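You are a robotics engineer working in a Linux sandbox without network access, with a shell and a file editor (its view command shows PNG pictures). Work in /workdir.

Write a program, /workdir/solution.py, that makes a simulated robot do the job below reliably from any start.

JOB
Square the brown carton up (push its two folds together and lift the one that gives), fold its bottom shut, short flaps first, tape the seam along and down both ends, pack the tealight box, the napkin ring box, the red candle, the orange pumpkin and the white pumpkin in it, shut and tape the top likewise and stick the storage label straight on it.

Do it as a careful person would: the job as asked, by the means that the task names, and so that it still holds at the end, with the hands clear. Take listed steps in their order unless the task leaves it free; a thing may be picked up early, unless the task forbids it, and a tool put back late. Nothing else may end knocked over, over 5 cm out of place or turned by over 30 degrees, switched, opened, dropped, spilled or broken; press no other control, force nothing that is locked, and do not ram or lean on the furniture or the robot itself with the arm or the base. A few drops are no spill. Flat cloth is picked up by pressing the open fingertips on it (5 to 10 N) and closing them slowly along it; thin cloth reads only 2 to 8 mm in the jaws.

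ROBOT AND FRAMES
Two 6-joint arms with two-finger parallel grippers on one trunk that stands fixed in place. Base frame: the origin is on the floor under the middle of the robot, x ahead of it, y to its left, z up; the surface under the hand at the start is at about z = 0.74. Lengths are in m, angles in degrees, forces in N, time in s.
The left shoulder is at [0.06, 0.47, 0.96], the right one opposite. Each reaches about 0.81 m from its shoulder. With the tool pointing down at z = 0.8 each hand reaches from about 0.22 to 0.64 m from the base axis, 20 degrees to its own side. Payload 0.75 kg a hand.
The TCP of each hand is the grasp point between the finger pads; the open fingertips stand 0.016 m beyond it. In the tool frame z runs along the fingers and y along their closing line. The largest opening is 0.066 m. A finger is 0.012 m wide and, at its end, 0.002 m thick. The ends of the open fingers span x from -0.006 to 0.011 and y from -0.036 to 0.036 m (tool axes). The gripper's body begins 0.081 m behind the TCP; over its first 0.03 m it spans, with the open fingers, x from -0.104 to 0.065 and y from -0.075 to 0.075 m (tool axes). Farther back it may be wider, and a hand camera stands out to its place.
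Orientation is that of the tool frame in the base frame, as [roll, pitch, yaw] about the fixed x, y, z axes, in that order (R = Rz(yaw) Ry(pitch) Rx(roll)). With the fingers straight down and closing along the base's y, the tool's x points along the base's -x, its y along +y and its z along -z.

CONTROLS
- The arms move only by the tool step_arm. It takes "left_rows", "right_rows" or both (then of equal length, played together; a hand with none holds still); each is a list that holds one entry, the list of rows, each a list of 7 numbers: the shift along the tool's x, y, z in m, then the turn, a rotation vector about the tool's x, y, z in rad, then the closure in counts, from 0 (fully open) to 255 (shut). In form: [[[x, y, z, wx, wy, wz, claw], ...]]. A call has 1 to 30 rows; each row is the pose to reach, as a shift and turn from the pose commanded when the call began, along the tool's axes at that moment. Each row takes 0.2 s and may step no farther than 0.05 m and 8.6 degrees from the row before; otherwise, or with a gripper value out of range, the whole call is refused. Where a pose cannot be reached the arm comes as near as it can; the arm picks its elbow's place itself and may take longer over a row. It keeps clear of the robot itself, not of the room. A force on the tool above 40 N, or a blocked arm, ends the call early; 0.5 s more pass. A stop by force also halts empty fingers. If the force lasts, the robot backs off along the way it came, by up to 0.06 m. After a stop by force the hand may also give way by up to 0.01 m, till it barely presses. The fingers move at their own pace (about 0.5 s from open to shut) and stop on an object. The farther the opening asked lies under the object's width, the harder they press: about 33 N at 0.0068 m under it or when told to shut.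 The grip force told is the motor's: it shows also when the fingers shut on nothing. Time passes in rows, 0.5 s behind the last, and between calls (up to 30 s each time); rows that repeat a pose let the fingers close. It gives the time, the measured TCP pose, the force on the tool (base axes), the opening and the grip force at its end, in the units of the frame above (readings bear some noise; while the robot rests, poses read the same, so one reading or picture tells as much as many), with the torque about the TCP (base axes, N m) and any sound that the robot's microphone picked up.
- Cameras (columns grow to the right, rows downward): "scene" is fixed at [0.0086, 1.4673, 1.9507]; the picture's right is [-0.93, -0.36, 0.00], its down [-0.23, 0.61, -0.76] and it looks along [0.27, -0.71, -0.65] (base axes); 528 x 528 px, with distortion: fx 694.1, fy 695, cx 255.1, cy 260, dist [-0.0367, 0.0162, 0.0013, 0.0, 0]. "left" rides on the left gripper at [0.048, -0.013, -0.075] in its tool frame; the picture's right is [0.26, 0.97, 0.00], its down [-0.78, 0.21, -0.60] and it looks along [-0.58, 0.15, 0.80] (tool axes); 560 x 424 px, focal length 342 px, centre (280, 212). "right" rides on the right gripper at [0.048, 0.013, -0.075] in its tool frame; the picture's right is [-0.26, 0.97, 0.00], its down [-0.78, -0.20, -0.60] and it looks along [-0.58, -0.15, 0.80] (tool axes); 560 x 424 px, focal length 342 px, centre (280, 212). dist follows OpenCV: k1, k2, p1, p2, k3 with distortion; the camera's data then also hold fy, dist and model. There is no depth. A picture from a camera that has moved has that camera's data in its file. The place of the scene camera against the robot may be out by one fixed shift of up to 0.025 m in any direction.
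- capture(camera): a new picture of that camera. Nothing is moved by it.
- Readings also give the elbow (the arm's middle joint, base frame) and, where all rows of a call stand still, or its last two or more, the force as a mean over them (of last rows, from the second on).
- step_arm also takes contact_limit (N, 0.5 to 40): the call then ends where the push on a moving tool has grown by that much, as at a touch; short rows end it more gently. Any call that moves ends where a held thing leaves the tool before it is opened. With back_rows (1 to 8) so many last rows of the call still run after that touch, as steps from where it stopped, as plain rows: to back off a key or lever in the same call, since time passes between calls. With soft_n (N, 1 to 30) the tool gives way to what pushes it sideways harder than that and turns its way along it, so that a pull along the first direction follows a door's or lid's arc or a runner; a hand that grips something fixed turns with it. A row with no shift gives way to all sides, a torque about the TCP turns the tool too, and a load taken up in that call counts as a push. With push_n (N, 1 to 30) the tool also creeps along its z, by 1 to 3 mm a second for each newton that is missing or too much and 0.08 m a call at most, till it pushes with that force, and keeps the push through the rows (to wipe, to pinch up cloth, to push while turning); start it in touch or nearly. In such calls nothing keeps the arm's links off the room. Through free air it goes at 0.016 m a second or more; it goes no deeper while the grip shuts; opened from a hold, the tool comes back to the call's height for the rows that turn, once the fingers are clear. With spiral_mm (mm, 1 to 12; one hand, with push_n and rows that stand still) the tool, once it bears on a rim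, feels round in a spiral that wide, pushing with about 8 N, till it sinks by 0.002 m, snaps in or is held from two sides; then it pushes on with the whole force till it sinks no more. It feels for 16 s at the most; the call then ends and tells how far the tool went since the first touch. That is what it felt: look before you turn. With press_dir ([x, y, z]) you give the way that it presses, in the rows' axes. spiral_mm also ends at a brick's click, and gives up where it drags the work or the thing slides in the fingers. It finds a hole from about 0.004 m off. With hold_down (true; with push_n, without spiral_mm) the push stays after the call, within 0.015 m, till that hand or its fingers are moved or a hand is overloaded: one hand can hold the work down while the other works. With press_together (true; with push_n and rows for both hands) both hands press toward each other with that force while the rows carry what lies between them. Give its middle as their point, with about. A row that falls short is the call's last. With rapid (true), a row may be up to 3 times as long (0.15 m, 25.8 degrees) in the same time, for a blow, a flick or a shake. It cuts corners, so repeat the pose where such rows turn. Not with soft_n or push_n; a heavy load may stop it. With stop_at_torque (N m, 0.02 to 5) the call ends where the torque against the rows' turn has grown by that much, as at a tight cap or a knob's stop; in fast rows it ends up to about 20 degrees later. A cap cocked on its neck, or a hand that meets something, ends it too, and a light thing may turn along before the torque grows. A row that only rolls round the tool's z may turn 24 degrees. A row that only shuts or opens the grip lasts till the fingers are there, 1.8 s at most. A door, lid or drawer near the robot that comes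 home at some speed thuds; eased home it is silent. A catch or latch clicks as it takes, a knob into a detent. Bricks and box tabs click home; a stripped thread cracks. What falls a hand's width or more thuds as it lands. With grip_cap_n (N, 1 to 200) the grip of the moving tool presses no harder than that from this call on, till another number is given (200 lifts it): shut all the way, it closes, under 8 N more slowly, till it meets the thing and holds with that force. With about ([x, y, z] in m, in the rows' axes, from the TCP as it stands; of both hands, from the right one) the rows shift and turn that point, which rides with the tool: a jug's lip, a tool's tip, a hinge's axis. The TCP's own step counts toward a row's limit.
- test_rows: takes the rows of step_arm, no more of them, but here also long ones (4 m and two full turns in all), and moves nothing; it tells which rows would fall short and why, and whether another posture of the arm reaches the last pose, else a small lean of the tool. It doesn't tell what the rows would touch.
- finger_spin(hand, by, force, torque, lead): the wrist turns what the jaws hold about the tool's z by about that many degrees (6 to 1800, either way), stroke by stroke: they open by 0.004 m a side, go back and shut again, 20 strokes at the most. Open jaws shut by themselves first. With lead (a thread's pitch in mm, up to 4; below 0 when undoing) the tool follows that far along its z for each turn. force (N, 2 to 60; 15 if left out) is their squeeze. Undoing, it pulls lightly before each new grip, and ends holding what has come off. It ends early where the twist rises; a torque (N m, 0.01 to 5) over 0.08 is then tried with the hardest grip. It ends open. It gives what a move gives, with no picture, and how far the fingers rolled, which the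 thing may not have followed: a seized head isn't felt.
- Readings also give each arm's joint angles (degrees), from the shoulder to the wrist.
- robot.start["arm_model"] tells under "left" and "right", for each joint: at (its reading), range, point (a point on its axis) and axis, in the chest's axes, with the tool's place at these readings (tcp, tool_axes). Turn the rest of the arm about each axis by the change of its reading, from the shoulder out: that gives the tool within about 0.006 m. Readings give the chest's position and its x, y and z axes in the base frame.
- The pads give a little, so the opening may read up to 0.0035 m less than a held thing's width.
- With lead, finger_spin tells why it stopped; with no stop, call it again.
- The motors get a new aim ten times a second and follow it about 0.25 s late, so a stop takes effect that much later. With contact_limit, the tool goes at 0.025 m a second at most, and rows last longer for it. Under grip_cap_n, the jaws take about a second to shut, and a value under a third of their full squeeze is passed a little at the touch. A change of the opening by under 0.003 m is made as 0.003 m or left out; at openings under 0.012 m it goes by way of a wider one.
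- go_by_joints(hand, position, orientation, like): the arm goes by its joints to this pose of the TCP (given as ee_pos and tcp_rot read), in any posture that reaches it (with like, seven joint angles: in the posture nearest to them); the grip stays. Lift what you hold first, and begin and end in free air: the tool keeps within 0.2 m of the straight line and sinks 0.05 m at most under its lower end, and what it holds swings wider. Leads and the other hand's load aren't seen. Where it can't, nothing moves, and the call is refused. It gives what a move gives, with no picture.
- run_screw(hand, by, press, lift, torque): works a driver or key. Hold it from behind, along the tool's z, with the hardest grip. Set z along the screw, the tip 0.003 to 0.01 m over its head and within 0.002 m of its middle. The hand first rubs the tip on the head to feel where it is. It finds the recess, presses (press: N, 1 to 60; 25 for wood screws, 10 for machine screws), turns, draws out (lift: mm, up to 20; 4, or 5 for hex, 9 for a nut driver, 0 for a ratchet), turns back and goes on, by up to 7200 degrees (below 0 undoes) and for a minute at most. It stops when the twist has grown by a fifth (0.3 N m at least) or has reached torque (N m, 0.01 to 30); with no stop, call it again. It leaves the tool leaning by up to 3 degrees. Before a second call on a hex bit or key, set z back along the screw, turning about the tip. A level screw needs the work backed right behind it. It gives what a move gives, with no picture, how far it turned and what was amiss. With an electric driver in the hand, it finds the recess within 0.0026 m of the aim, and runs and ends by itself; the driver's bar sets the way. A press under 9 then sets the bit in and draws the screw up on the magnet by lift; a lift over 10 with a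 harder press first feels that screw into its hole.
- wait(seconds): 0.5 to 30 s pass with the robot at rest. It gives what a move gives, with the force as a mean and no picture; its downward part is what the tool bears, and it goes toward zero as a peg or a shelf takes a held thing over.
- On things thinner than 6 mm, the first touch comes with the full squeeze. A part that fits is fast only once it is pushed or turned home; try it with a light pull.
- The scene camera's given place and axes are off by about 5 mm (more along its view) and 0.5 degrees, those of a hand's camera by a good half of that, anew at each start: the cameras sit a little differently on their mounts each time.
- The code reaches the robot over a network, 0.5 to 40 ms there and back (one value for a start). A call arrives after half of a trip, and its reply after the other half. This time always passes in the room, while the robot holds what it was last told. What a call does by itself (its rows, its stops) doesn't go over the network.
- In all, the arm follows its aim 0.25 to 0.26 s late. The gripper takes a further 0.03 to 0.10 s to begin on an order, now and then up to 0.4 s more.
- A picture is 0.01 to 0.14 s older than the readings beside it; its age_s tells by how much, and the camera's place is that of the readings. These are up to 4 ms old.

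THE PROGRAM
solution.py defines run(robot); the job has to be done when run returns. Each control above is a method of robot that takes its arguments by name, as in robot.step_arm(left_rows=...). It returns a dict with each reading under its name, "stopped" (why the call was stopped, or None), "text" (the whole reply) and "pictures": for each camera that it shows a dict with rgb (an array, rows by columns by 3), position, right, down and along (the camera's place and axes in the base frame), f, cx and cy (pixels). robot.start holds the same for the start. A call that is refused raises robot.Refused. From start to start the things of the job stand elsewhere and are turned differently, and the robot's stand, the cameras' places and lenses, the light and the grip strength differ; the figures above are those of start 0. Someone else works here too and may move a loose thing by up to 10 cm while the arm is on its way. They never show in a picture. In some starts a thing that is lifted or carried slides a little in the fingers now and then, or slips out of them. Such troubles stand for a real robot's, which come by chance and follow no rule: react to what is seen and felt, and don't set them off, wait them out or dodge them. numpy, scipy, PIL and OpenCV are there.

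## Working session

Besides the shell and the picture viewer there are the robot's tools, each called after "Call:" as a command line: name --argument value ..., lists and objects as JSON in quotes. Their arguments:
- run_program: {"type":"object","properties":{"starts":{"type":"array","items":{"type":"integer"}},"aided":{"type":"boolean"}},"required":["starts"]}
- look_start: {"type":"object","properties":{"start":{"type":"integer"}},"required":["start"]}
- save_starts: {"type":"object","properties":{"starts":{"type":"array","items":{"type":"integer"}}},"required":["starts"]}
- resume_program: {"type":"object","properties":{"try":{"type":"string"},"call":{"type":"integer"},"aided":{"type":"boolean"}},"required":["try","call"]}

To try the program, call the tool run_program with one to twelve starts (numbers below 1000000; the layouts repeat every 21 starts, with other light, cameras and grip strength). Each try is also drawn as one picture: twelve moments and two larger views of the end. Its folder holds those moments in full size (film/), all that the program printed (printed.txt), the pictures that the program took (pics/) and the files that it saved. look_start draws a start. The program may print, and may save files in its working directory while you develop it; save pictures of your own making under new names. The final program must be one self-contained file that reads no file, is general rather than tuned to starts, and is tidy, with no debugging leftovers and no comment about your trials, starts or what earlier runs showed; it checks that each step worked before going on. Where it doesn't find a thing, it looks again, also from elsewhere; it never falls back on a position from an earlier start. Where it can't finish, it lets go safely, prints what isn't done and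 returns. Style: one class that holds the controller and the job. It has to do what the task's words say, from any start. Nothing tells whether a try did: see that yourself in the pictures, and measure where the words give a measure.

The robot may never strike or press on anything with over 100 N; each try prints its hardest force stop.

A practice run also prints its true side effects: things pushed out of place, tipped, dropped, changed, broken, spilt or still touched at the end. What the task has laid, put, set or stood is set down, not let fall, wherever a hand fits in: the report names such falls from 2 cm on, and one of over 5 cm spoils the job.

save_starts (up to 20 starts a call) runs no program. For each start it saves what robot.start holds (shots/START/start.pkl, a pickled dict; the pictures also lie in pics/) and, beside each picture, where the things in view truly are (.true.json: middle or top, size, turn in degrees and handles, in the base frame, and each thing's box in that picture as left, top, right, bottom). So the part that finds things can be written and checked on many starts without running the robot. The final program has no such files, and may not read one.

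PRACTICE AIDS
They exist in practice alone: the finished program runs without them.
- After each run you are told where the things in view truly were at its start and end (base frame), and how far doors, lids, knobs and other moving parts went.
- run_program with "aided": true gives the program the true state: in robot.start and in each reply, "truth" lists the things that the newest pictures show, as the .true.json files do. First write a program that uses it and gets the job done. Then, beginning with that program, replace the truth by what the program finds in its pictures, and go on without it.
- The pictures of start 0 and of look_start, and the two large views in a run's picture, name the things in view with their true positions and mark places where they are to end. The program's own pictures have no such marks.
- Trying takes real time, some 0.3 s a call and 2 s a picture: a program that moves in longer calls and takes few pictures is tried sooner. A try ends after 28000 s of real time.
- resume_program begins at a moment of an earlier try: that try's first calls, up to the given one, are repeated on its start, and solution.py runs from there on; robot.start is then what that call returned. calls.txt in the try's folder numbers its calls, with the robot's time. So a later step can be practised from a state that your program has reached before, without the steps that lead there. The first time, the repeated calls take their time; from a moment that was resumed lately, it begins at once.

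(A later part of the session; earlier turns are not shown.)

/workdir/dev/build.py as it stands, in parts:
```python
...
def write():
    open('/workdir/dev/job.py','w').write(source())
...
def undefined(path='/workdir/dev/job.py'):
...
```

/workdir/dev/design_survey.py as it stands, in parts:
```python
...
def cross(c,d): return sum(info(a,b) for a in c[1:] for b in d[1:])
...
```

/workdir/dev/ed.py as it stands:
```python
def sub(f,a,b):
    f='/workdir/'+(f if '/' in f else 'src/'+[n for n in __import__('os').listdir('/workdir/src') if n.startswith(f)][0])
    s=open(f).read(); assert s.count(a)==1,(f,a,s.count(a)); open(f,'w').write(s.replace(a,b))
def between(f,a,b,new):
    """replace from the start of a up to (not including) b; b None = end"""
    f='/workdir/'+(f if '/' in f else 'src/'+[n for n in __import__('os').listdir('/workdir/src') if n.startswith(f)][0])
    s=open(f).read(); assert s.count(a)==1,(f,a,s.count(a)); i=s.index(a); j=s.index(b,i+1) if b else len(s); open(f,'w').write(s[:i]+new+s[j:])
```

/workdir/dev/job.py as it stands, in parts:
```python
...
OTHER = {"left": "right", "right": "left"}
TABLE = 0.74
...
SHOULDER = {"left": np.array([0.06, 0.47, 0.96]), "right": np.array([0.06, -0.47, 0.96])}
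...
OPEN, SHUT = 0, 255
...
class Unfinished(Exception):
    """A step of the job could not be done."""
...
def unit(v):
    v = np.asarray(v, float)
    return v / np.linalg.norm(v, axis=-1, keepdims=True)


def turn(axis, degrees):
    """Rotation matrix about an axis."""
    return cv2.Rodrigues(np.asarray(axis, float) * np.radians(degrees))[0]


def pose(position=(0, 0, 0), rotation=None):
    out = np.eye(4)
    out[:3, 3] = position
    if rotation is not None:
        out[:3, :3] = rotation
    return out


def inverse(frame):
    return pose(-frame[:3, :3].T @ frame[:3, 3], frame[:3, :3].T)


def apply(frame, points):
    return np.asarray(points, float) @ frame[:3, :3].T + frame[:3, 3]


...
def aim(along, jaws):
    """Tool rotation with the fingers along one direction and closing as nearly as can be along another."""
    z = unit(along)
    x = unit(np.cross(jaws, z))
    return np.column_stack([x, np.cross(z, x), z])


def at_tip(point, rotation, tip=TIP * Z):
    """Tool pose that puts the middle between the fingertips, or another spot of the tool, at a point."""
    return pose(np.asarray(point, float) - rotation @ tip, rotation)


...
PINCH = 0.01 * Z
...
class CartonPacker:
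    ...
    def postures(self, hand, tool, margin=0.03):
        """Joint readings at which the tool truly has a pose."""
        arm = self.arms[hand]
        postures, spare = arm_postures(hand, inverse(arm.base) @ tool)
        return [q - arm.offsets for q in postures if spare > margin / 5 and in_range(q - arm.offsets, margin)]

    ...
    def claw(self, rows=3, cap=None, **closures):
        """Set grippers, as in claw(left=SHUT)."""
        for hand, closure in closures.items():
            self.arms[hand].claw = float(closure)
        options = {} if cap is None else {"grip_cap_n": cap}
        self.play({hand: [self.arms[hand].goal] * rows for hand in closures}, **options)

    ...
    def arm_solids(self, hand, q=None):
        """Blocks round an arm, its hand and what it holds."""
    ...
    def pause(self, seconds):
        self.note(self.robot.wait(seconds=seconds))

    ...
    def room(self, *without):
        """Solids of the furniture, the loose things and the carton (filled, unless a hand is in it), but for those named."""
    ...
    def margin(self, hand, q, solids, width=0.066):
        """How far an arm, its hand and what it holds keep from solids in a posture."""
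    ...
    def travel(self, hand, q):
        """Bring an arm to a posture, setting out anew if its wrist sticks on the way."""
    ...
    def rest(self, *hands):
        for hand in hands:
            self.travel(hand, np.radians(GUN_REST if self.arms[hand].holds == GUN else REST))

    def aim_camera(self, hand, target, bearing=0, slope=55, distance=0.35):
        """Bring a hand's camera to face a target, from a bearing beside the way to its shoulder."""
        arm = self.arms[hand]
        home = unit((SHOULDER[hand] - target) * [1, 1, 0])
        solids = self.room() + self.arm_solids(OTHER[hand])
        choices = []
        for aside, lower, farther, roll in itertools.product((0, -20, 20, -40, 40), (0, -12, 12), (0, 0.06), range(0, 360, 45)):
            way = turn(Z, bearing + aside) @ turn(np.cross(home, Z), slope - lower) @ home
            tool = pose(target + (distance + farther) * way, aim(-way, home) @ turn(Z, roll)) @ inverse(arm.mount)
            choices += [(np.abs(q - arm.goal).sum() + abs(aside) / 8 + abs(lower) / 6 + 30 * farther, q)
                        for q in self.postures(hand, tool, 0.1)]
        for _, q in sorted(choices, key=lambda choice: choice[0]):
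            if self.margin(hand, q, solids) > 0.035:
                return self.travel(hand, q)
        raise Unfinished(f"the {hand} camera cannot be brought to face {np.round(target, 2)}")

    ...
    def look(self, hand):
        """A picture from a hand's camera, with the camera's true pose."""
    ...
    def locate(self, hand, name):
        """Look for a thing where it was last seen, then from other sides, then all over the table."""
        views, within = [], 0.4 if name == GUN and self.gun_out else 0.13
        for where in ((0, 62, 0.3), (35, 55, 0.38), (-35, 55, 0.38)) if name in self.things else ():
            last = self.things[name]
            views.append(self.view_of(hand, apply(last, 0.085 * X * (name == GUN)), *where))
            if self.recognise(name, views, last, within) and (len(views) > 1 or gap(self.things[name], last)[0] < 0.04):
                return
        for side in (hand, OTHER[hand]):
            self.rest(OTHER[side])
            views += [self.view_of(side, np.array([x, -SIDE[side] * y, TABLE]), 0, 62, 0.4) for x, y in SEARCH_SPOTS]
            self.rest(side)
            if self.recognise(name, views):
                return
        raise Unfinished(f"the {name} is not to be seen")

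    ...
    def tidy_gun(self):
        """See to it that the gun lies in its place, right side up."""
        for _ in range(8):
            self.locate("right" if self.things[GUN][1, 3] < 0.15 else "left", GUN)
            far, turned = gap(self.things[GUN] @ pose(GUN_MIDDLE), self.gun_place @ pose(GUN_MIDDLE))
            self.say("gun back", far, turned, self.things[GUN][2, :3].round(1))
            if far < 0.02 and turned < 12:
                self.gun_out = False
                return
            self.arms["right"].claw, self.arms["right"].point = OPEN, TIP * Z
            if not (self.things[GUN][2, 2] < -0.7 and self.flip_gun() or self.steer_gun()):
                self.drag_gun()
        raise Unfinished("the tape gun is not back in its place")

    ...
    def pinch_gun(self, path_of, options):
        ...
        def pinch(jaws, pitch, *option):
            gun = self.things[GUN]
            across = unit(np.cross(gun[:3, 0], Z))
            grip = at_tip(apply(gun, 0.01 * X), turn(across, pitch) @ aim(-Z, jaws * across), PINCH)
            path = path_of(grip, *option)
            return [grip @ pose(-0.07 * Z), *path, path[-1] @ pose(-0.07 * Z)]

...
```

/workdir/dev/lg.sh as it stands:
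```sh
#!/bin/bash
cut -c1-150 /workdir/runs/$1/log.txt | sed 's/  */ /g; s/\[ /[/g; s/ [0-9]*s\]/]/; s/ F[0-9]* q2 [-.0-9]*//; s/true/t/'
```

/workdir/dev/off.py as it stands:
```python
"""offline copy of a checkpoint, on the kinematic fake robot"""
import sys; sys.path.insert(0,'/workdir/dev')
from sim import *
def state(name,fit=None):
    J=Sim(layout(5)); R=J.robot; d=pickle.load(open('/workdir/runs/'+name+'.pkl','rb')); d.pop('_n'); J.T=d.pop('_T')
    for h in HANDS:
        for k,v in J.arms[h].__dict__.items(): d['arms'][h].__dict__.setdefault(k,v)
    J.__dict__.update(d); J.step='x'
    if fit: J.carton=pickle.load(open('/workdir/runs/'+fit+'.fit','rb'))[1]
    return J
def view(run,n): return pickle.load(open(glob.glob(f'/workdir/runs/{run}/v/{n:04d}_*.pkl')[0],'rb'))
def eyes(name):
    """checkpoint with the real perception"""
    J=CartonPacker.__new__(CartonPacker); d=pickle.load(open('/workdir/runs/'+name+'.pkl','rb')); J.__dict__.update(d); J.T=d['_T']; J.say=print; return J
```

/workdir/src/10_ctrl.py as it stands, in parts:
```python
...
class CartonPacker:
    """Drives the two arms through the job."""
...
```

```bash
cd /workdir/dev && cat x_t.py x_drag.py dr.sh; cat go.py
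```

```text
from off import *
import time
rng=np.random.default_rng(int(sys.argv[1]))
P=np.vstack([p for _,p in SHAPES[GUN]]+[PLATE])
for s in sys.argv[2:]:
  for st in ('fold_long_flaps','fold_long_flaps2'):
    if not os.path.exists(f'/workdir/runs/101_start{s}/{st}.pkl'): continue
    for k in range(3):
        J=state(f'101_start{s}/{st}'); J.gun_place=J.things[GUN]; J.gun_out=True; t=time.time(); J.rest(*HANDS)
        while True:
            lie=rng.choice([0,1,1,2,3,4]); c=np.array([rng.uniform(.33,.6),rng.uniform(-.65,.05),TABLE]); f=pose(c,turn(Z,rng.uniform(0,360)))@pose([-.128,0,0])@GUN_LIES[lie]
            if clearance(surface(thing_solids(GUN,f)),J.room(GUN,'table'))>0 and c[0]>J.table_edge+.03 and np.linalg.norm((c-J.carton.frame[:3,3])[:2])>.12: break
        J.things[GUN]=f; log=[]
        J.locate=lambda h,n: J.aim_camera(h,apply(J.things[n],.085*X),0,62,.3)
        J.come_to=lambda h,n,a: a()
        J.say=lambda *a: log.append('%.2f/%d'%a[1:3] if a[0]=='gun back' else f'{a[2]}{len(a[3])}:{a[4]}' if a[0]=='plan' else '')
        try: J.tidy_gun(); r='ok'
        except Unfinished as e: r=str(e)
        print(s,st[-1],lie,c[:2].round(2),'yaw %d'%np.degrees(np.arctan2(f[1,0],f[0,0])),*[l for l in log if l][:9],r,round(time.time()-t),flush=True)
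from h import *
def test(J,n=4):
    J.go_on(6); arm=J.arms['right']; rng=np.random.default_rng(int(J.reply['time']*10)); B=J.carton.frame
    for k in range(n):
        try:
            J.fetch_gun(); J.rest('right')
            while True:
                tool=pose([rng.uniform(.4,.56),rng.uniform(-.45,-.02),rng.uniform(.98,1.15)],turn(Z,rng.uniform(-40,40))@J.goal('right')[:3,:3])
                q=nearest_posture('right',tool,arm.goal)[0]
                if in_range(q,.05) and J.margin('right',q,J.room())>.03 and not J.stalls('right',q): break
            J.travel('right',q); J.say('DROP',k,J.tip('right'))
            J.claw(3,200,right=OPEN); J.pause(1); J.claw(3,200,right=SHUT)
        except Unfinished as t: J.complain(t)
        def again():
            if not J.troubles: raise Unfinished('dropped')
            J.see_seam(); J.tidy_gun()
        ok=J.attempt(again); J.say('RESULT',k,ok)
        if not ok: break
        J.troubles=0
for d in $(ls -dv ../runs/$1_*); do echo == $d; sh lg.sh $(basename $d) | sed -n '/DROP 0/,$p'| grep -E "DROP|RESULT|gun back|TROUBLE|plan.*(slide|dangle)" | grep -v "again[2]* dropped" | sed 's/a move fell short: stopped in //; s/np.int64//; s/(array//; s/gun back/gb/; s/plan //; s/\(DROP .\).*/\1/; s/\(\.[0-9][0-9]\)[0-9]*/\1/g; s/.right., //; s/right //' | cut -c1-105 | tr '\n' '|'; echo; done
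"""go.py STATE step step ...  -> writes solution.py"""
import sys,build; build.write(); u=build.undefined(); any(u) and print("UNDEFINED",u[0],"unused",u[1])
st=sys.argv[1]; steps=sys.argv[2:]
open('/workdir/solution.py','w').write(f'''import sys; sys.path.insert(0,'/workdir/dev')
from h import *
def run(robot):
    J=Dev(robot{'' if st=='-' else ','+repr(st)})
    for s in {steps!r}:
        exec(s if '.' in s else 'J.'+s+('' if '(' in s else '()'))
        if '.' not in s: J.mark(s.split('(')[0]+('2' if os.path.exists(s.split('(')[0]+'.pkl') else ''))
''')
```

```bash
cd /workdir && sed -n '/^FOOTPRINT/,/^def surface/p' src/10_ctrl.py
```

```text
FOOTPRINT = block_points([-0.09, -0.125, 0.03], [0.09, 0.125, 0.03], 0.02)
BLOCK_EDGES = np.array([(k, k | bit) for k in range(8) for bit in (1, 2, 4) if not k & bit])

# Colours against the table's, in logs: red over green, blue over green, and green from darkest to lightest.
COLOURS = {"wood": [(0.02, -0.04, -1.2, 0.4), (-0.07, 0.1, -1.2, 0.5), (0.1, -0.13, -1.2, -0.1), (0.18, -0.13, -1.5, -0.4),
                    (-0.15, 0.17, 0.0, 0.5), (-0.12, 0.27, 0.1, 0.6)],
           "other": [(0.2, 0.2, -1.0, 0.1), (-0.28, 0.43, -3.0, -0.4), (-0.05, 0.28, -3.0, -1.0)],
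           "green": [(-0.95, 0.08, -0.6, 0.3), (-0.7, 0.15, -1.2, 0.5), (-0.5, 0.0, -1.8, -0.3)],
           "blue": [(-0.62, 0.86, -1.2, 0.3), (-0.48, 0.7, -0.5, 0.5), (-0.36, 0.7, -1.8, -0.7)],
           "red": [(0.95, 0.25, -2.0, -0.3), (0.7, 0.15, -2.0, -0.9), (0.5, 0.39, -1.5, 0.0)],
           "orange": [(0.45, -0.55, -1.3, 0.4), (0.16, -0.52, -0.8, 0.4), (0.3, -0.27, -0.4, 0.6), (0.18, 0.0, 0.1, 0.7)],
           "white": [(-0.31, 0.42, -0.1, 2.0), (-0.24, 0.34, 0.55, 2.0)]}

# The loose things, each as convex parts with their colours, and how high its frame lies above the table.
GUN, LABEL = "tape gun", "label"
ROLL = lathe([(0.0535, -0.024), (0.0535, 0.024)], (0.137, 0.027))
PUMPKIN = lathe([(0.021, -0.019), (0.026, -0.011), (0.027, -0.002), (0.0245, 0.009), (0.016, 0.018)])
SHAPES = {"tealight box": [(("green",), corners((-0.041, -0.021, -0.018), (0.041, 0.021, 0.018)))],
          "napkin ring box": [(("blue",), corners((-0.045, -0.0225, -0.02), (0.045, 0.0225, 0.02)))],
          "red candle": [(("red",), lathe([(0.024, -0.019), (0.024, 0.019)]))],
          "orange pumpkin": [(("orange",), PUMPKIN)],
          "white pumpkin": [(("white",), PUMPKIN)],
          LABEL: [(("white",), corners((-0.057, -0.038, 0), (0.057, 0.038, 0)))],
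          GUN: [(("red",), corners((-0.047, -0.0105, -0.014), (0.081, 0.0105, 0.014))),
                (("red",), lathe([(0.037, 0.024)], (0.137, 0.027))),
                (("red", "orange"), ROLL)]}
PLATE = np.array([(x, y, -0.029) for x, y in ((0.059, -0.015), (0.19, -0.029), (0.238, -0.041), (0.245, -0.03), (0.162, 0.046), (0.059, 0.046))])
GUN_FROM_BELOW = [((), PLATE), (("red",), corners((-0.047, -0.0105, -0.014), (0.059, 0.0105, 0.014))),
                  (("red", "orange"), ROLL[ROLL[:, 1] > 0.05])]
GUN_ON_EDGE = [SHAPES[GUN][0], (("orange",), ROLL), (("orange",), corners((0.15, -0.04, -0.024), (0.25, -0.026, 0.024)))]
REST_HEIGHT = {"tealight box": 0.018, "napkin ring box": 0.02, "red candle": 0.019, "orange pumpkin": 0.019,
               "white pumpkin": 0.019, LABEL: 0.075, GUN: 0.029}
ITEMS = ("tealight box", "napkin ring box", "red candle", "orange pumpkin", "white pumpkin")
SEARCH = 50
DROOP = 12
ROUND = ("red candle", "orange pumpkin", "white pumpkin")
ROLLER, ROLLER_RADIUS = np.array([0.2405, -0.035, 0.0]), 0.012
GUN_GRIP = pose([0.0655, 0, 0.012], aim(-Z, -Y))
PINCH = 0.01 * Z
GUN_MASS, GUN_MIDDLE, GUN_HUB = 0.5, (0.128, 0.01, 0), (0.135, 0.018, 0)
GUN_LIES = [pose(height * Z, turn(Y, slope) @ turn(X, roll)) for height, slope, roll in (
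    (0.029, 0, 0), (0.021, -3, 180), (0.0165, -7, 90), (0.027, -21, -90), (0.174, 49, -90),
    (0.091, 15, 0), (0.09, 15, 180), (0.083, 8, 90), (0.087, 3, -90))]
GUN_TURNS = list(itertools.product((68, 60), (0, -15, -30, 15, -45, 35, -70, 60, -100), (0, 3, 5, 7, 9, 11)))

# Taping: the roller's run along the seam and its press there, its heights on an end wall, and the spots to be covered.
SEAM, TOP_PRESS = (-0.1, 0.114), 7.0
END_SPOTS = np.array([0.014, 0.033, 0.052])
TAPE_SPOTS = [*[(np.array([0, -END, z]), -Y) for z in (0.008, 0.028, 0.048)],
              *[(np.array([0, y, TOP]), Z) for y in np.linspace(-0.109, 0.109, 12)],
              *[(np.array([0, END, z]), Y) for z in (0.048, 0.028, 0.008)]]

# Between which openings the jaws hold a thing.
HELD_WIDTH, ITEM_WIDTH = {GUN: (0.017, 0.027), LABEL: (-0.002, 0.004)}, (0.034, 0.06)

# How well a thing's colours have to match its shape, at the least.
LEAST_MATCH = {GUN: 0.9, LABEL: 0.15, "white pumpkin": 0.25}


def colour_kinds(picture):
    """How surely each pixel of a picture, in logs against the table, is of each kind of colour."""
    red, green, blue = np.moveaxis(picture, -1, 0)
    fits = {}
    for name, samples in COLOURS.items():
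        distance = [(red - green - r) ** 2 + (blue - green - b) ** 2 + (green - np.clip(green, dark, light)) ** 2 for r, b, dark, light in samples]
        fits[name] = np.exp(-np.min(distance, axis=0) / 0.015) + 1e-30
    total = sum(fits.values())
    return {name: (fit / total).astype(np.float32) for name, fit in fits.items()}


def shown_parts(name, frame):
    """The coloured parts of a thing that show as it lies."""
    if name == GUN and frame[2, 2] < 0.5:
        return GUN_FROM_BELOW if frame[2, 2] < -0.5 else GUN_ON_EDGE
    return SHAPES[name]


def thing_solids(name, frame):
    """Solids round a loose thing."""
    solids = []
    for _, points in SHAPES[name]:
        middle, half = block(frame, points.min(0), points.max(0))
        solids.append((middle, half if len(points) == 8 else half[1:]))
    if name == GUN:
        solids[1] = block(frame, [0.17, -0.03, -0.028], [0.225, 0.02, 0.025])
        solids.append((frame @ pose([0.236, -0.026, 0]), np.array([0.021, 0.028])))
    return solids


def surface(solids):
```

```bash
cd /workdir && cat src/40_carton.py
```

```text
    # ---------------------------------------------------------------- the carton

    def see_carton(self, hands=HANDS, **doubts):
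        """Look at the carton from several sides and bring its state up to date, also trying what a trouble may have made of it."""
        def best_of(states, bonus=0.0, **others):
            fits = [self.fit_carton(views, state, **{**doubts, **others}) for state in states]
            return max(fits, key=lambda fit: fit[1] + bonus * (fit is fits[0]))

        def moved(state, dx, dy, yaw):
            return altered(state, frame=pose(state.frame[:3, 3] + [dx, dy, 0], turn(Z, yaw) @ state.frame[:3, :3]))

        def seen_from(*bearings):
            return [self.view_of(hand, self.carton.frame[:3, 3] + 0.02 * Z, bearing, 50, 0.37) for hand, bearing in zip(hands, bearings)]

        states, shifts = [self.carton, *self.guesses], np.linspace(-0.09, 0.09, 5)
        views = seen_from(-35, 25)
        carton, quality = best_of(states[:1])
        if quality < GOOD_FIT or self.guesses:
            views += seen_from(40, -25)
            carton, quality = best_of(states, 0.02)
        for yaw in (0, 18, -18):
            if quality < (FAIR_FIT if yaw else GOOD_FIT):
                carton, quality = best_of([carton, *[moved(*change, yaw) for change in itertools.product(states, shifts, shifts)]],
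                                          0.04, shift=0.018, yaw=8)
        for flap in np.eye(4) if self.troubles and np.max(doubts.get("flaps", 5)) > 4 else ():
            carton = best_of([carton, *[altered(carton, upper=np.where(flap, angle, carton.upper)) for angle in range(0, 100, 15)]],
                             shift=0.002, yaw=0.5, flaps=1 + 5 * flap)[0]
        carton, quality = best_of([carton], shift=0.003, yaw=1)
        self.report_carton(carton, quality, views)
        if quality < FAIR_FIT:
            raise Unfinished("the carton is not as it should be")
        self.carton, self.guesses = carton, []
        return views

    def check_carton(self, *hands):
        """Make sure, from where the hands have got to, that the carton has not been moved meanwhile."""
        self.settle(*hands)
        views = [self.look(hand) for hand in hands]
        carton, quality = self.fit_carton(views, self.carton, 0.006, 1.5, 0, 2)
        self.say("check", hands, "q%.2f" % quality, (carton.frame - self.carton.frame)[:3, 3].round(3) * 1e3)
        if self.troubles < 2 and (quality < 0.15 or gap(carton.frame, self.carton.frame)[0] > 0.012):
            raise Unfinished("the carton is not where it was")

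    def lies(self):
        """Whether the carton lies on its side."""
        return self.carton.frame[2, 2] < 0.5

    def floor(self):
        """Frame on the table under the lower wall of the lying carton."""
        return self.carton.frame @ inverse(lying_carton(np.eye(4), self.carton.skew + 90).frame)

    @staticmethod
    def at_fold(floor, hand, point, lean=0):
        """Pose of a hand at a fold.

        The left bears on it with both fingertips; the right with one, while the other lies on top and sets its height.
        """
        rotation = turn(X, -24 - lean) @ aim(-Z, X) if hand == "left" else turn(X, 12 + lean) @ aim(-Z, Y)
        return floor @ at_tip(point, rotation, FOLD_TIP[hand])

    def plan_folds(self, floor):
        """Where along its folds the hands have most room to take the flat carton: that place, and their plans."""
        def reach_down(hand, along):
            return [self.at_fold(floor, hand, [along, FOLD[hand] - SIDE[hand] * 0.011, height]) for height in (0.1, 0)]

        found = []
        for along in (0, 0.02, -0.02, 0.04, -0.04):
            plans = {hand: self.best(hand, reach_down, [(hand, along * share)], self.room("table", "carton"), FOLD_JAWS[hand])
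                     for hand, share in zip(HANDS, (0.4, 1))}
            if all(plans.values()):
                found.append((min(0.008, *[plan.room for plan in plans.values()]) - abs(along) / 20, plans))
        return max(found, key=lambda entry: entry[0], default=(-1, None))

    def make_room(self):
        """Slide the flat carton a little if there is no room for the fingers beside its folds."""
        floor = self.floor()
        if self.plan_folds(floor)[0] > 0.001:
            return
        outline = block_points([-0.142, FOLD["right"], 0.01], [0.142, FOLD["left"], 0.01], 0.02)
        best = (-np.inf, None)
        for dx, dy, yaw in itertools.product((0, -0.03, 0.03), np.arange(-0.06, 0.061, 0.02), (0, -12, 12)):
            moved = floor @ pose([dx, dy - 0.085, 0], turn(Z, yaw)) @ pose([0, 0.085, 0])
            effort = (np.hypot(dx, dy) + abs(yaw) / 300) / 25
            if (0.008 - effort > best[0] and apply(moved, -0.085 * Y)[0] > self.table_edge + 0.1
                    and clearance(apply(moved, outline), self.room("table", "carton")) > 0.004):
                best = max(best, (self.plan_folds(moved)[0] - effort, moved), key=lambda entry: entry[0])
        if best[0] > self.plan_folds(floor)[0]:
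            self.slide_carton(*[frame @ pose([0, -0.085, 0.012]) for frame in (floor, best[1])], 0.14, 5)
            self.see_carton(skew=0, flaps=0)

    def slide_carton(self, start, end, reach, force):
        """Press on the carton with both hands, so far to either side of a frame on its top, and slide that frame to another."""
        def slide(hand, lean):
            spot = -reach * SIDE[hand] * Y
            jaws = unit(np.cross(apply(inverse(start), SHOULDER[hand]) - spot, Z))
            touch = at_tip(spot, turn(jaws, -lean) @ aim(-Z, jaws))
            return [pose(0.07 * Z) @ start @ touch, start @ touch, end @ touch, pose(0.07 * Z) @ end @ touch]

        paths = {}
        for hand in HANDS:
            self.arms[hand].point, self.arms[hand].claw = TIP * Z, OPEN
            paths[hand] = self.begin(hand, slide, [(hand, lean) for lean in (10, 25, 40, 55)], self.room("table", "carton")).path
        self.check_carton(*HANDS)
        for hand in HANDS:
            self.move(0.04, **{hand: paths[hand][1]})
            self.press(**{hand: -force * Z})
            self.st("bear")
        self.guesses = [altered(self.carton, frame=end @ inverse(start) @ self.carton.frame)]
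        drag = force * (0.3 * unit((end - start)[:3, 3] + 0.01 * Z) - Z)
        for stage, push in ((1, drag), (2, drag), (2, 0 * Z), (3, 0 * Z)):
            self.move(0.04, pushes={hand: push for hand in HANDS}, **{hand: [paths[hand][stage]] * 2 for hand in HANDS})
            self.st("slide")
        self.carton = self.guesses.pop()

    def square_up(self):
        """Push the folds together and lift the right one, then lead that one on past square, so that the walls stay square."""
        self.see_carton(skew=3 + 5 * bool(self.guesses), flaps=0)
        opened = self.carton.skew + 90
        if opened > 70:
            return
        if opened < 8:
            self.make_room()
        floor = self.floor()
        plans = self.plan_folds(floor)[1]
        if not plans:
            raise Unfinished("the carton's folds are out of reach")
        level, inset = {hand: 0.003 for hand in HANDS}, 0.0
        inward = np.interp(floor[1, 3], [0.02, 0.16, 0.22, 0.35], [0.03, 0.17, 0.17, 0.3])

        def place(hand, y, z, lean=0):
            return self.at_fold(floor, hand, [plans[hand].option[1], y + SIDE[hand] * inset, level[hand] + z], lean)

        def beside(out, left, right):
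            fold = -0.12 * Y - turn(X, -opened * (opened > 8)) @ [0, 0.17, 0]
            return {"left": place("left", FOLD["left"] + out, left), "right": place("right", fold[1] - out, fold[2] + right)}

        def squeeze(force, down=0.0):
            return {hand: SIDE[hand] * force * floor[:3, 1] - down * (hand == "left") * Z for hand in HANDS}

        def slack():
            meant, found = (np.subtract(*[apply(tool(hand), FOLD_TIP[hand]) for hand in HANDS]) for tool in (self.goal, self.tool))
            return np.linalg.norm(meant @ floor[:3, 1:3]) - np.linalg.norm(found @ floor[:3, 1:3])

        def bent(opening, tilt=0):
            corner = -np.interp(opening + tilt, [42, 104], [0.12, 0.12 + inward]) * Y
            left = corner + turn(X, tilt) @ [0, 0.24, 0] + np.interp(opening, [42, 55], [0, 0.005]) * Z
            right = corner - turn(X, tilt - opening) @ [0, 0.171, 0] + 0.001 * Z
            return {"left": place("left", *left[1:], max(tilt / 3, opening - tilt - 62)),
                    "right": place("right", *right[1:], np.interp(opening, [0, 42, 55, 75], [0, 7, 7, 18]))}

        def bend(force, *stations):
            self.move(0.05, pushes=squeeze(force, np.interp(stations[-1][0], [20, 42, 55], [6, 3, 0])),
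                      **{hand: [bent(*station)[hand] for station in stations] for hand in HANDS})
            self.st(f"bend {slack() * 1e3:.0f}")
            if not -0.014 < slack() < 0.02:
                raise Unfinished("the carton's fold " + ("slips from the fingers" if slack() > 0 else "does not give"))

        def lead(force, *openings):
            self.move(0.05, pushes={"right": -force * Z}, right=[pose(-0.004 * Z) @ bent(opening)["right"] for opening in openings])
            self.st(f"lead {openings[-1]}")

        for hand in HANDS:
            self.arms[hand].point, self.arms[hand].claw = FOLD_TIP[hand], closure(FOLD_JAWS[hand])
            self.travel(hand, plans[hand].posture)
        self.check_carton(*HANDS)
        self.guesses = [lying_carton(floor @ pose(-np.interp(angle, [10, 40], [0, inward]) * Y), angle) for angle in range(2, 90, 14)]
        self.move(0.08, exact=True, **beside(0.011, 0.014, 0.017))
        feeling = HANDS if opened < 8 else ["left"]
        self.feel(-Z, 0.04, *feeling)
        level.update({hand: self.tip(hand)[2] - floor[2, 3] for hand in feeling})
        self.say("level", level); self.st("felt")
        self.move(0.02, **beside(0.011, 0.002, 0.003))
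        self.move(0.02, **beside(0.0, 0.002, 0.003))
        for _ in range(2):
            self.move(0.01, pushes=squeeze(4, 5), **beside(0.0, 0.0, 0.003))
            inset += slack() / 2
            self.st(f"pinch {inset * 1e3:.1f}")
        if inset > 0.014:
            raise Unfinished("the fingers miss the carton's folds")
        for force, opening in ((4, 9), (8, 9), (12, 9), (12, 13), (9, 20), (6, 30), (4, 42)):
            if opening > opened:
                bend(force, [opening], [opening])
        bend(3, [max(55, opened)], (max(62, opened), 10), (75, 16))
        bend(2, (90, 14), (108, 11))
        self.press(right=-8 * Z)
        self.st("pressed")
        self.move(0.03, pushes={"left": 0 * Z}, left=self.shifted("left", floor[:3, :3] @ [0, 0.02, 0.005]))
        self.st("left off")
        self.move(left=self.shifted("left", floor[:3, :3] @ [0, 0.12, 0.06]))
        lead(7, 110)
        lead(4, 120, 129)
        self.pause(7)
        lead(2, 120, 110, 97)
        lead(0, 88)
        self.move(right=self.shifted("right", floor[:3, :3] @ [0, -0.08, 0.04]))
        self.claw(1, right=OPEN)
        self.carton = lying_carton(floor @ pose(-inward * Y), 88)
        self.see_carton(skew=8, flaps=0)
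        if abs(self.carton.skew) > 20:
            raise Unfinished("the carton does not stay square")

    def awkwardness(self, foot, *works):
        """How badly the carton stands on a place for clearing things and for the hands' reach, above all at some kinds of work."""
        beyond = [(np.linalg.norm(apply(foot, wrists) - SHOULDER[hand], axis=1).max() - reach) * (weight if kind in works else 0.1)
                  for kind, (hand, wrists, reach, weight) in FAR_WRISTS.items()]
        free = clearance(apply(foot, FOOTPRINT), self.room("table", "carton"))
        beyond += [1.5 * (0.045 - free), 0.1 * (free < 0.003), max(self.table_edge + 0.115, 0.35) - foot[0, 3]]
        if works == ("taping",) and self.packed and self.weak_grip:
            beyond += [0.6 * (0.21 - apply(foot, LOW_RAIL)[0]),
                       0.08 - clearance(apply(foot, [LOW_ROLL]), self.room("table", "carton", GUN), 0.08)]
        yaw = np.degrees(np.arctan2(foot[1, 0], foot[0, 0]))
        return np.linalg.norm([*np.maximum(beyond, 0), (yaw - 35) / 1000, *(WORK_PLACE - foot[:2, 3]) / 30])

    def work_place(self, *works):
        """The best place on the table for the carton to stand on."""
        def foot(place):
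            return pose([*place[:2], TABLE], turn(Z, place[2]))

        best = np.array([*WORK_PLACE, 35])
        for step in (5, 3, 2, 1, 0.5):
            around = best + np.array(list(itertools.product((0, -step, step), repeat=3))) * [0.01, 0.01, 2]
            best = min(around, key=lambda place: self.awkwardness(foot(place), *works))
        self.say("work place", *best, self.awkwardness(foot(best), *works), "".join(w[0] for w in works))
        return foot(best)

    def arrange(self, *works):
        """Move the standing carton if there is a clearly better place for some kinds of work."""
        height = self.carton.frame[2, 3] - TABLE
        place = self.work_place(*works)
        gain = self.awkwardness(pose(-height * Z) @ self.carton.frame, *works) - self.awkwardness(place, *works)
        self.say("gain", works[0], gain)
        if gain > (0.008 if self.troubles else 0.03):
            if self.arms["right"].holds == GUN:
                self.return_gun()
            if self.packed and self.carton.upper.min() > 35:
                self.slide_carton(self.carton.frame @ pose((TOP + 0.004) * Z), place @ pose((height + TOP + 0.004) * Z), 0.085, 8)
            elif not self.carry_carton([place @ pose(height * Z, turn(Z, yaw)) for yaw in (0, -4, -8)],
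                                       (0, -0.025, -0.045), height + 0.012, -0.003):
                return
            self.see_carton(skew=1, flaps=3)

    def carry_carton(self, ends, asides=(0.02, 0.035, 0.05, 0.005), height=0.195, room=-0.012):
        """Clamp the carton by its end walls and set it down in that one of some poses which leaves the hands most room.

        Tells whether there is room at all. The fingertips meet the walls nearly end on, for only their pads grip card.
        """
        start = self.carton.frame
        higher = pose(max(0, TABLE + 0.088 - start[2, 3]) * Z)

        def way(end):
            lifted, over = [pose((TABLE + height - frame[2, 3]) * Z) @ frame for frame in (start, end)]
            return [start, lifted, blend(lifted, over, 0.5), over, pose(0.012 * Z) @ end, pose(-0.001 * Z) @ end]

        def clamp(hand, end, aside, roll, lean):
            wall = inverse(start) @ higher @ wall_frame(self.carton, 2 + int(SIDE[hand]))
            touch = wall @ at_tip([CARD / 2, SIDE[hand] * aside, 0], turn(X, roll) @ turn(Y, lean) @ aim(-X, Y))
            return [start @ touch @ pose(-0.02 * Z), *[frame @ touch for frame in way(end)], end @ touch @ pose(-0.02 * Z)]

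        def choices(hand, end, aside):
            return hand, clamp, list(itertools.product([hand], [end], [aside], range(-180, 180, 15), (9, -5))), self.room("carton")

        best, paths = (room,), {}
        for rank, choice in enumerate(itertools.product(ends, asides)):
            if best[0] < 0.006 - rank / 8000:
                plans = [self.best(*choices(hand, *choice)) for hand in HANDS]
                best = max(best, (min(plan.room if plan else -1 for plan in plans) - rank / 8000, *choice), key=lambda entry: entry[0])
        if len(best) == 1:
            return False
        end, frames = best[1], way(best[1])

        def squeeze(frame, force):
            return {hand: SIDE[hand] * force * frame[:3, 1] for hand in HANDS}

        for hand in HANDS:
            self.arms[hand].point, self.arms[hand].claw = TIP * Z, OPEN
            paths[hand] = self.begin(*choices(hand, *best[1:])).path
        self.check_carton(*HANDS)
        self.move(0.04, **{hand: paths[hand][1] for hand in HANDS})
        self.guesses = [altered(self.carton, frame=end)]
        self.press(**squeeze(start, 5.5))
        for stage, frame in enumerate(frames[1:], 2):
            self.st("carry")
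            if abs(np.linalg.norm(self.tip("left") - self.tip("right")) - 2 * HALF[1] - CARD) > 0.015:
                raise Unfinished("the carton is not between the hands")
            self.move(0.06, 30, pushes=squeeze(frame, 5.5), **{hand: paths[hand][stage] for hand in HANDS})
        self.carton = self.guesses.pop()
        self.press(**squeeze(end, 0))
        self.move(0.05, **{hand: paths[hand][-1] for hand in HANDS})
        self.st("down")
        return True

    def stand_up(self):
        """Stand the lying carton at the work place with its bottom up."""
        if self.troubles:
            self.see_carton(skew=8, flaps=0)
        place = self.work_place("folding", "taping") @ pose((CREASE[0] + FLAP) * Z)
        if self.lies() and not self.carry_carton([place @ pose(rotation=turn(Z, yaw)) for yaw in (0, -3, -6, -9)]):
            raise Unfinished("the hands have no room to stand the carton up")

    def lay_down(self):
        """Lay the carton on its side again, so that the left hand can take it by a flap."""
        self.see_carton(skew=1, flaps=0)
        if self.lies():
            return
        self.arrange("folding")
        place, things = self.work_place(*FAR_WRISTS), self.room("table", "carton")
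        outline = block_points([-0.07, -END, -CREASE[0] - FLAP], [-0.07, END, TOP], 0.02)
        ends = [pose([max(self.table_edge + 0.045, 0.3) + x, place[1, 3] + y, TABLE + HALF[0] + CARD / 2], turn(Z, yaw) @ turn(Y, -90))
                for x, y, yaw in itertools.product((0, 0.03), (0, 0.03, -0.03, 0.06), (16, 22, 28))]
        if not self.carry_carton([end for end in ends if clearance(apply(end, outline), things) > 0.008
                                  and self.can(*self.ways_upright(pose(0.012 * X) @ end, place))]):
            raise Unfinished("the hands have no room to lay the carton down")

    def ways_upright(self, start, place):
        """The choices for taking the lying carton by its uppermost flap and setting it on a place."""
        flap = flap_frame(carton_at(np.eye(4), self.carton.skew), 0, 0, -1)
        end = place @ pose(TOP * Z, turn(Y, 180))
        over = end @ pose([-0.04, 0, -0.06])
        frames = [start, pose(0.03 * Z) @ blend(start, over, 0.25), over, end @ pose([-0.004, 0, -0.008]), end]

        def pinch(along, slant, jaws):
            grip = flap @ at_tip([0, -along, FLAP - 0.022], turn(X, slant) @ aim(-Z, jaws * X))
            return [start @ grip @ pose(-0.05 * Z), *[frame @ grip for frame in frames], end @ grip @ pose(-0.05 * Z)]

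        spots = [(0, 30), (0.03, 33), (0.06, 33), (0.035, 42)]
        return "left", pinch, [(*spot, jaws) for spot in spots for jaws in (-1, 1)], self.room("carton")

    def set_upright(self):
        """Set the lying carton on its taped bottom."""
        self.see_carton(skew=0, flaps=0)
        if not self.lies():
            return
        place = self.work_place(*FAR_WRISTS)
        path = self.begin(*self.ways_upright(self.carton.frame, place)).path
        self.check_carton("left")
        self.guesses = [carton_at(place @ pose(TOP * Z), lower=(90, 90, 90, 90))]
        self.move(0.06, exact=True, left=path[1])
        self.claw(6, 22, left=SHUT)
        self.st("pinched")
        if self.arms["left"].width < 0.001:
            raise Unfinished("the fingers miss the carton's flap")
        for tool in path[2:-1]:
            self.move(0.06, 30, left=tool)
            self.st("upright")
        self.settle("left")
        self.carton = self.guesses.pop()
        self.claw(3, 200, left=OPEN)
        self.move(left=path[-1])
        self.see_carton(skew=1)

    def fold_short_flaps(self):
        """Fold both short flaps at once, well past level, so that they stay nearly shut."""
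        self.see_carton(skew=6)
        self.arrange("folding", "taping")
        square = carton_at(self.carton.frame @ pose(rotation=turn(Z, self.carton.skew / 2)))
        first = self.carton.upper[1::2].min()
        angles = [first - 12, *np.linspace(first, 121, 7)]

        def flap(hand, angle):
            return flap_frame(square, 2 + int(SIDE[hand]), angle)

        def fold(hand, flattest):
            path = [at_tip(apply(flap(hand, angle), [np.interp(angle, [60, 110], [0.003, 0.0055]), 0, np.interp(angle, [60, 133], [0.06, 0.045])]),
                           flap(hand, 0)[:3, :3] @ turn(Y, np.interp(angle, [95 - flattest, 60, 90, 133], [flattest, 35, 30, 22])) @ aim(-Z, -Y))
                    for angle in angles]
            return [path[0] @ pose(-0.015 * Z), *path, pose(0.1 * Z) @ path[-1] @ pose(rotation=turn(Y, -15))]

        paths = {}
        for hand in HANDS:
            self.arms[hand].point, self.arms[hand].claw = TIP * Z, OPEN
            paths[hand] = self.begin(hand, fold, [(hand, flattest) for flattest in (82, 76, 70, 64)]).path
        self.check_carton(*HANDS)
        self.move(0.08, exact=True, **{hand: paths[hand][1] for hand in HANDS})
        for stage, angle in enumerate(angles[1:], 2):
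            self.move(0.045, pushes={hand: -min((angle - first) / 9, 4) * flap(hand, angle)[:3, 0] for hand in HANDS},
                      **{hand: paths[hand][stage] for hand in HANDS})
            self.st(f"short {angle:.0f}")
        self.pause(9)
        self.move(0.08, pushes={hand: 0 * Z for hand in HANDS}, **{hand: paths[hand][-1] for hand in HANDS})
        self.carton = carton_at(square.frame, 0, (0, 78, 0, 78), self.carton.lower)
        self.see_carton(flaps=(3, 10, 3, 10))
        if self.carton.upper[1::2].min() < 65:
            raise Unfinished("the short flaps do not stay down")

    def fold_long_flaps(self):
        """Hold the short flaps down with one hand and fold the long ones over them by pressing on their corners."""
        if self.troubles:
            self.see_carton(skew=1)
            self.arrange("folding", "taping")
        carton = self.carton

        def wedge(lean):
            return [carton.frame @ at_tip([x, 0, CREASE[1] + z], turn(X, lean) @ turn(Y, tilt) @ aim(-Z, Y))
                    for x, z, tilt in ((-0.03, 0.125, -35), (0.002, 0.06, -18), (0.002, 0.03, -12), (0.002, -0.015, -10))]

        def on_corner(hand, side, skew, angle, above=0.0):
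            end, aside = -SIDE[hand], -0.002 * side
            corner = apply(inverse(carton.frame) @ flap_frame(carton, side, angle), FLAP * Z) + [aside, 0.118 * end, above + 0.002]
            return carton.frame @ at_tip(corner, turn(Z, skew) @ turn(X, 18 * end) @ aim(-end * Y, -end * Z), FINGER_BACK * [1, end, 1])

        def press(hand, side, skew):
            first = carton.upper[side]
            path = [on_corner(hand, side, skew, *stage) for stage in ((first, 0.04), (first,), (60,), (89,), (70,), (55,), (55, 0.035))]
            return [*path, path[-1] @ pose(-0.07 * Z)]

        def prepare(hand, side):
            self.arms[hand].claw, self.arms[hand].point = 250, FINGER_BACK * [1, -SIDE[hand], 1]
            plans[hand] = self.begin(hand, press, [(hand, side, skew) for skew in (0, -15, 15, -30, 30)], self.room("carton"), 0)
            self.move(0.08, exact=True, **{hand: on_corner(*plans[hand].option, carton.upper[side], 0.008)})

        def fold(hand, *angles):
            side = plans[hand].option[1]
            for angle in [angle for angle in angles if angle > carton.upper[side] - 8]:
                short = (self.tool(hand) - self.goal(hand))[2, 3]
                force = np.clip(200 * short - self.arms[hand].push[2], 4, 9) + 3 * (angle > 85) if angle > 30 else 5
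                self.move(0.035, pushes={hand: -force * Z}, **{hand: on_corner(*plans[hand].option, angle)})
                carton.upper[side] = angle
                self.st(f"long {angle} {force:.1f}")

        def leave(hand):
            self.move(0.06, pushes={hand: 0 * Z}, **{hand: plans[hand].path[-4:-2]})
            self.move(**{hand: plans[hand].path[-2:]})

        leans, plans = [(lean,) for lean in (0, 4, -4)], {}
        second = "right" if self.best("right", wedge, leans, ()) else "left"
        first = OTHER[second]
        self.arms[second].point, self.arms[second].claw = TIP * Z, OPEN
        hold = self.begin(second, wedge, leans).path
        self.check_carton(second)
        prepare(first, 0)
        self.move(0.08, exact=True, **{second: hold[1:3]})
        self.move(0.04, **{second: hold[3]})
        fold(first, 0, 15, 30, 45)
        self.claw(**{second: closure(0.036)})
        self.move(0.08, **{second: hold[2::-1]})
        fold(first, 56, 67, 78, 89)
        prepare(second, 2)
        fold(second, 0, 15, 30, 36)
        leave(first)
        fold(second, 45, 56, 67, 78, 89)
        self.pause(14)
        leave(second)
        for arm in self.arms.values():
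            arm.point, arm.claw = TIP * Z, OPEN
        carton.upper[:] = 52, 88, 52, 88
        self.see_carton(skew=1, flaps=(10, 2, 10, 2))
        if self.carton.upper[::2].min() < 35:
            raise Unfinished("the long flaps do not stay folded")
```

```bash
cd /workdir/dev && python3 - <<'E'
from ed import *
sub('50',"""            grip = at_tip(apply(gun, 0.01 * X), turn(across, pitch) @ aim(-Z, jaws * across), PINCH)
""","""            spot = np.maximum(apply(gun, 0.01 * X), [-1, -1, TABLE + 0.025])
            grip = at_tip(spot, turn(across, pitch) @ aim(-Z, jaws * across), PINCH)
""")
between('15',"    def aim_camera(",None,'''    def facing(self, hand, target, bearing, slope, distance):
        """A free posture in which a hand's camera faces a target, from about a bearing beside the way to its shoulder; or None."""
        arm = self.arms[hand]
        home = unit((SHOULDER[hand] - target) * [1, 1, 0])
        solids = self.room() + self.arm_solids(OTHER[hand])
        choices = []
        for aside, lower, farther, roll in itertools.product((0, -20, 20, -40, 40), (0, -12, 12, 24), (0, 0.06, 0.12), range(0, 360, 45)):
            way = turn(Z, bearing + aside) @ turn(np.cross(home, Z), slope - lower) @ home
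            tool = pose(target + (distance + farther) * way, aim(-way, home) @ turn(Z, roll)) @ inverse(arm.mount)
            choices += [(np.abs(q - arm.goal).sum() + abs(aside) / 8 + abs(lower) / 6 + 30 * farther + 20 * (lower > 12 or farther > 0.1), q)
                        for q in self.postures(hand, tool, 0.1)]
        return next((q for _, q in sorted(choices, key=lambda choice: choice[0]) if self.margin(hand, q, solids) > 0.035), None)

    def view_of(self, hand, target, *where):
        """A picture of a target, past fingers that are open unless they hold something."""
        posture = self.facing(hand, target, *where)
        if posture is None:
            raise Unfinished(f"the {hand} camera cannot be brought to face {np.round(target, 2)}")
        self.travel(hand, posture)
        if self.arms[hand].claw != OPEN and not self.arms[hand].holds:
            self.claw(**{hand: OPEN})
        self.pause(0.5)
        return self.look(hand)
''')
E
grep -n "aim_camera" ../src/*.py *.py | grep -v "^job.py" | cut -c1-170; grep -n "view_of" ../src/*.py | cut -c1-200
```

```text
../src/60_pack.py:127:        self.aim_camera(hand, self.carton.frame[:3, 3] + 0.06 * Z, 10, 45, 0.46)
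sim.py:38:        for h,b in zip(hands,(-35,25)): s.aim_camera(h,s.carton.frame[:3,3]+.02*Z,b,50,.37)
x_t.py:14:        J.locate=lambda h,n: J.aim_camera(h,apply(J.things[n],.085*X),0,62,.3)
../src/15_plan.py:177:    def view_of(self, hand, target, *where):
../src/35_things.py:33:            views.append(self.view_of(hand, apply(last, 0.085 * X * (name == GUN)), *where))
../src/35_things.py:38:            views += [self.view_of(side, np.array([x, -SIDE[side] * y, TABLE]), 0, 62, 0.4) for x, y in SEARCH_SPOTS]
../src/40_carton.py:14:            return [self.view_of(hand, self.carton.frame[:3, 3] + 0.02 * Z, bearing, 50, 0.37) for hand, bearing in zip(hands, bearings)]
../src/50_tape.py:199:        views = [self.view_of("left", apply(tool @ grip, 0.1 * X), bearing, 15, 0.33) for bearing in (-25, 15)]
../src/50_tape.py:310:                views.append(self.view_of(hand, apply(self.carton.frame, [0, -SIDE[hand] * END, 0.04]), bearing, 42, 0.27))
../src/60_pack.py:117:        view = self.view_of("left", apply(self.carton.frame, -0.04 * Z), 0, 80, 0.36)
../src/70_label.py:37:            views.append(self.view_of("left", expected[:3, 3], bearing, slope, 0.25))
```

```bash
cd /workdir/dev && python3 - <<'E'
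from ed import *
between('15',"    def view_of(",None,'''    def aim_camera(self, hand, target, *where):
        posture = self.facing(hand, target, *where)
        if posture is None:
            raise Unfinished(f"the {hand} camera cannot be brought to face {np.round(target, 2)}")
        self.travel(hand, posture)

    def view_of(self, hand, target, *where):
        """A picture of a target, past fingers that are open unless they hold something."""
        self.aim_camera(hand, target, *where)
        if self.arms[hand].claw != OPEN and not self.arms[hand].holds:
            self.claw(**{hand: OPEN})
        self.pause(0.5)
        return self.look(hand)
''')
sub('35',"""            last = self.things[name]
            views.append(self.view_of(hand, apply(last, 0.085 * X * (name == GUN)), *where))
""","""            last = self.things[name]
            target = apply(last, 0.085 * X * (name == GUN))
            if self.facing(hand, target, *where) is None:
                views.append(self.view_of(OTHER[hand], target, *where))
                self.rest(OTHER[hand])
            else:
                views.append(self.view_of(hand, target, *where))
""")
sub('50','''self.locate("right" if self.things[GUN][1, 3] < 0.15 else "left", GUN)''','''self.locate("right", GUN)''')
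sub('dev/x_t.py',"J.locate=lambda h,n: J.aim_camera(h,apply(J.things[n],.085*X),0,62,.3)","J.recognise=lambda *a: True; J.look=lambda h: None; J.locate=lambda h,n: CartonPacker.locate(J,h,n)")
E
python3 -c "import build; build.write(); print(build.undefined())"; ls ../runs | grep ^101; (timeout 550 python3 x_t.py 1 21 23 25 > /tmp/o1 2>&1 &  timeout 550 python3 x_t.py 2 27 29 34 > /tmp/o2 2>&1; wait); cut -c1-220 /tmp/o1 /tmp/o2
```

```text
([], [])
101_start21
101_start23
101_start25
101_start26
101_start29
101_start34
101_start35
101_start37
101_start39
101_start40
21 s 1 [ 0.59 -0.55] yaw -18 0.32/179 pinch2:19 0.03/30 pinch2:19 0.00/0 ok 4
21 s 2 [ 0.41 -0.35] yaw -62 0.15/107 drag3:50 0.14/107 drag3:50 0.13/107 drag3:50 0.11/107 drag3:50 0.13/107 the tape gun is not back in its place 91
21 s 1 [ 0.48 -0.63] yaw -88 0.39/177 pinch2:17 0.03/20 pinch2:19 0.00/0 ok 5
21 2 1 [ 0.48 -0.42] yaw -76 0.18/177 pinch3:15 0.08/35 pinch2:19 0.00/0 ok 2
21 2 0 [ 0.45 -0.56] yaw 145 0.32/133 pinch2:17 0.00/1 ok 2
21 2 1 [ 0.38 -0.47] yaw -89 0.26/177 pinch3:15 0.08/35 pinch2:19 0.00/0 ok 2
23 s 3 [ 0.59 -0.29] yaw 41 0.18/90 pinch2:13 0.07/20 pinch2:23 0.00/0 ok 11
23 s 3 [ 0.55 -0.52] yaw 29 0.08/90 pinch2:13 0.07/18 pinch2:23 0.00/1 ok 10
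23 s 4 [ 0.4  -0.65] yaw -127 0.18/119 pinch2:50 0.02/63 pinch2:23 0.00/1 ok 3
25 s 0 [ 0.49 -0.63] yaw -117 0.30/129 pinch2:23 0.00/0 ok 2
25 s 3 [ 0.43 -0.43] yaw -111 0.08/154 pinch2:13 0.07/19 pinch2:23 0.00/0 ok 11
25 s 3 [ 0.44 -0.65] yaw 94 0.31/105 pinch2:13 0.07/18 pinch2:23 0.00/1 ok 11
25 2 1 [ 0.44 -0.58] yaw -132 0.21/177 pinch3:19 0.08/35 pinch2:26 0.00/0 ok 2
25 2 1 [ 0.48 -0.51] yaw -1 0.17/179 pinch3:19 0.08/35 pinch2:26 0.00/0 ok 2
25 2 1 [ 0.4  -0.47] yaw 26 0.12/179 pinch3:19 0.08/35 pinch2:26 0.00/0 ok 2
29 s 1 [ 0.49 -0.14] yaw 67 0.28/178 pinch2:15 0.13/19 pinch2:17 0.00/0 ok 7
29 s 0 [ 0.37 -0.35] yaw -119 0.09/140 pinch2:19 0.00/19 pinch2:23 0.00/0 ok 3
29 s 4 [0.5  0.03] yaw -114 0.50/118 drag3:-8 0.53/118 drag3:-3 0.57/118 drag3:7 0.53/118 drag3:-3 0.57/118 the tape gun is not back in its place 25
29 2 1 [ 0.44 -0.52] yaw 124 0.09/177 pinch3:19 0.08/35 pinch2:26 0.00/0 ok 2
29 2 2 [ 0.57 -0.11] yaw 114 0.34/127 drag3:12 0.29/127 drag3:50 0.25/127 pinch2:8 0.06/19 pinch2:23 0.00/0 ok 12
29 2 2 [ 0.58 -0.32] yaw -110 0.18/140 pinch2:8 0.06/14 pinch2:23 0.00/0 ok 9
34 s 3 [ 0.36 -0.51] yaw -41 0.18/119 pinch2:13 0.07/20 pinch2:23 0.00/25 pinch2:23 0.00/0 ok 11
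34 s 1 [ 0.47 -0.23] yaw -49 0.10/178 drag3:15 0.08/178 drag3:15 0.12/178 pinch3:19 0.15/69 pinch2:25 0.00/0 ok 28
34 s 3 [ 0.47 -0.5 ] yaw 36 0.17/90 pinch2:13 0.07/17 pinch2:23 0.00/2 ok 10
34 2 3 [ 0.54 -0.36] yaw 70 0.12/92 pinch2:13 0.07/18 pinch2:23 0.00/13 pinch2:23 0.00/1 ok 12
34 2 2 [ 0.38 -0.52] yaw -142 0.19/168 pinch2:9 0.06/18 pinch2:23 0.00/1 ok 18
34 2 0 [ 0.45 -0.31] yaw -136 0.04/164 pinch2:16 0.09/44 pinch2:23 0.00/0 ok 4
```

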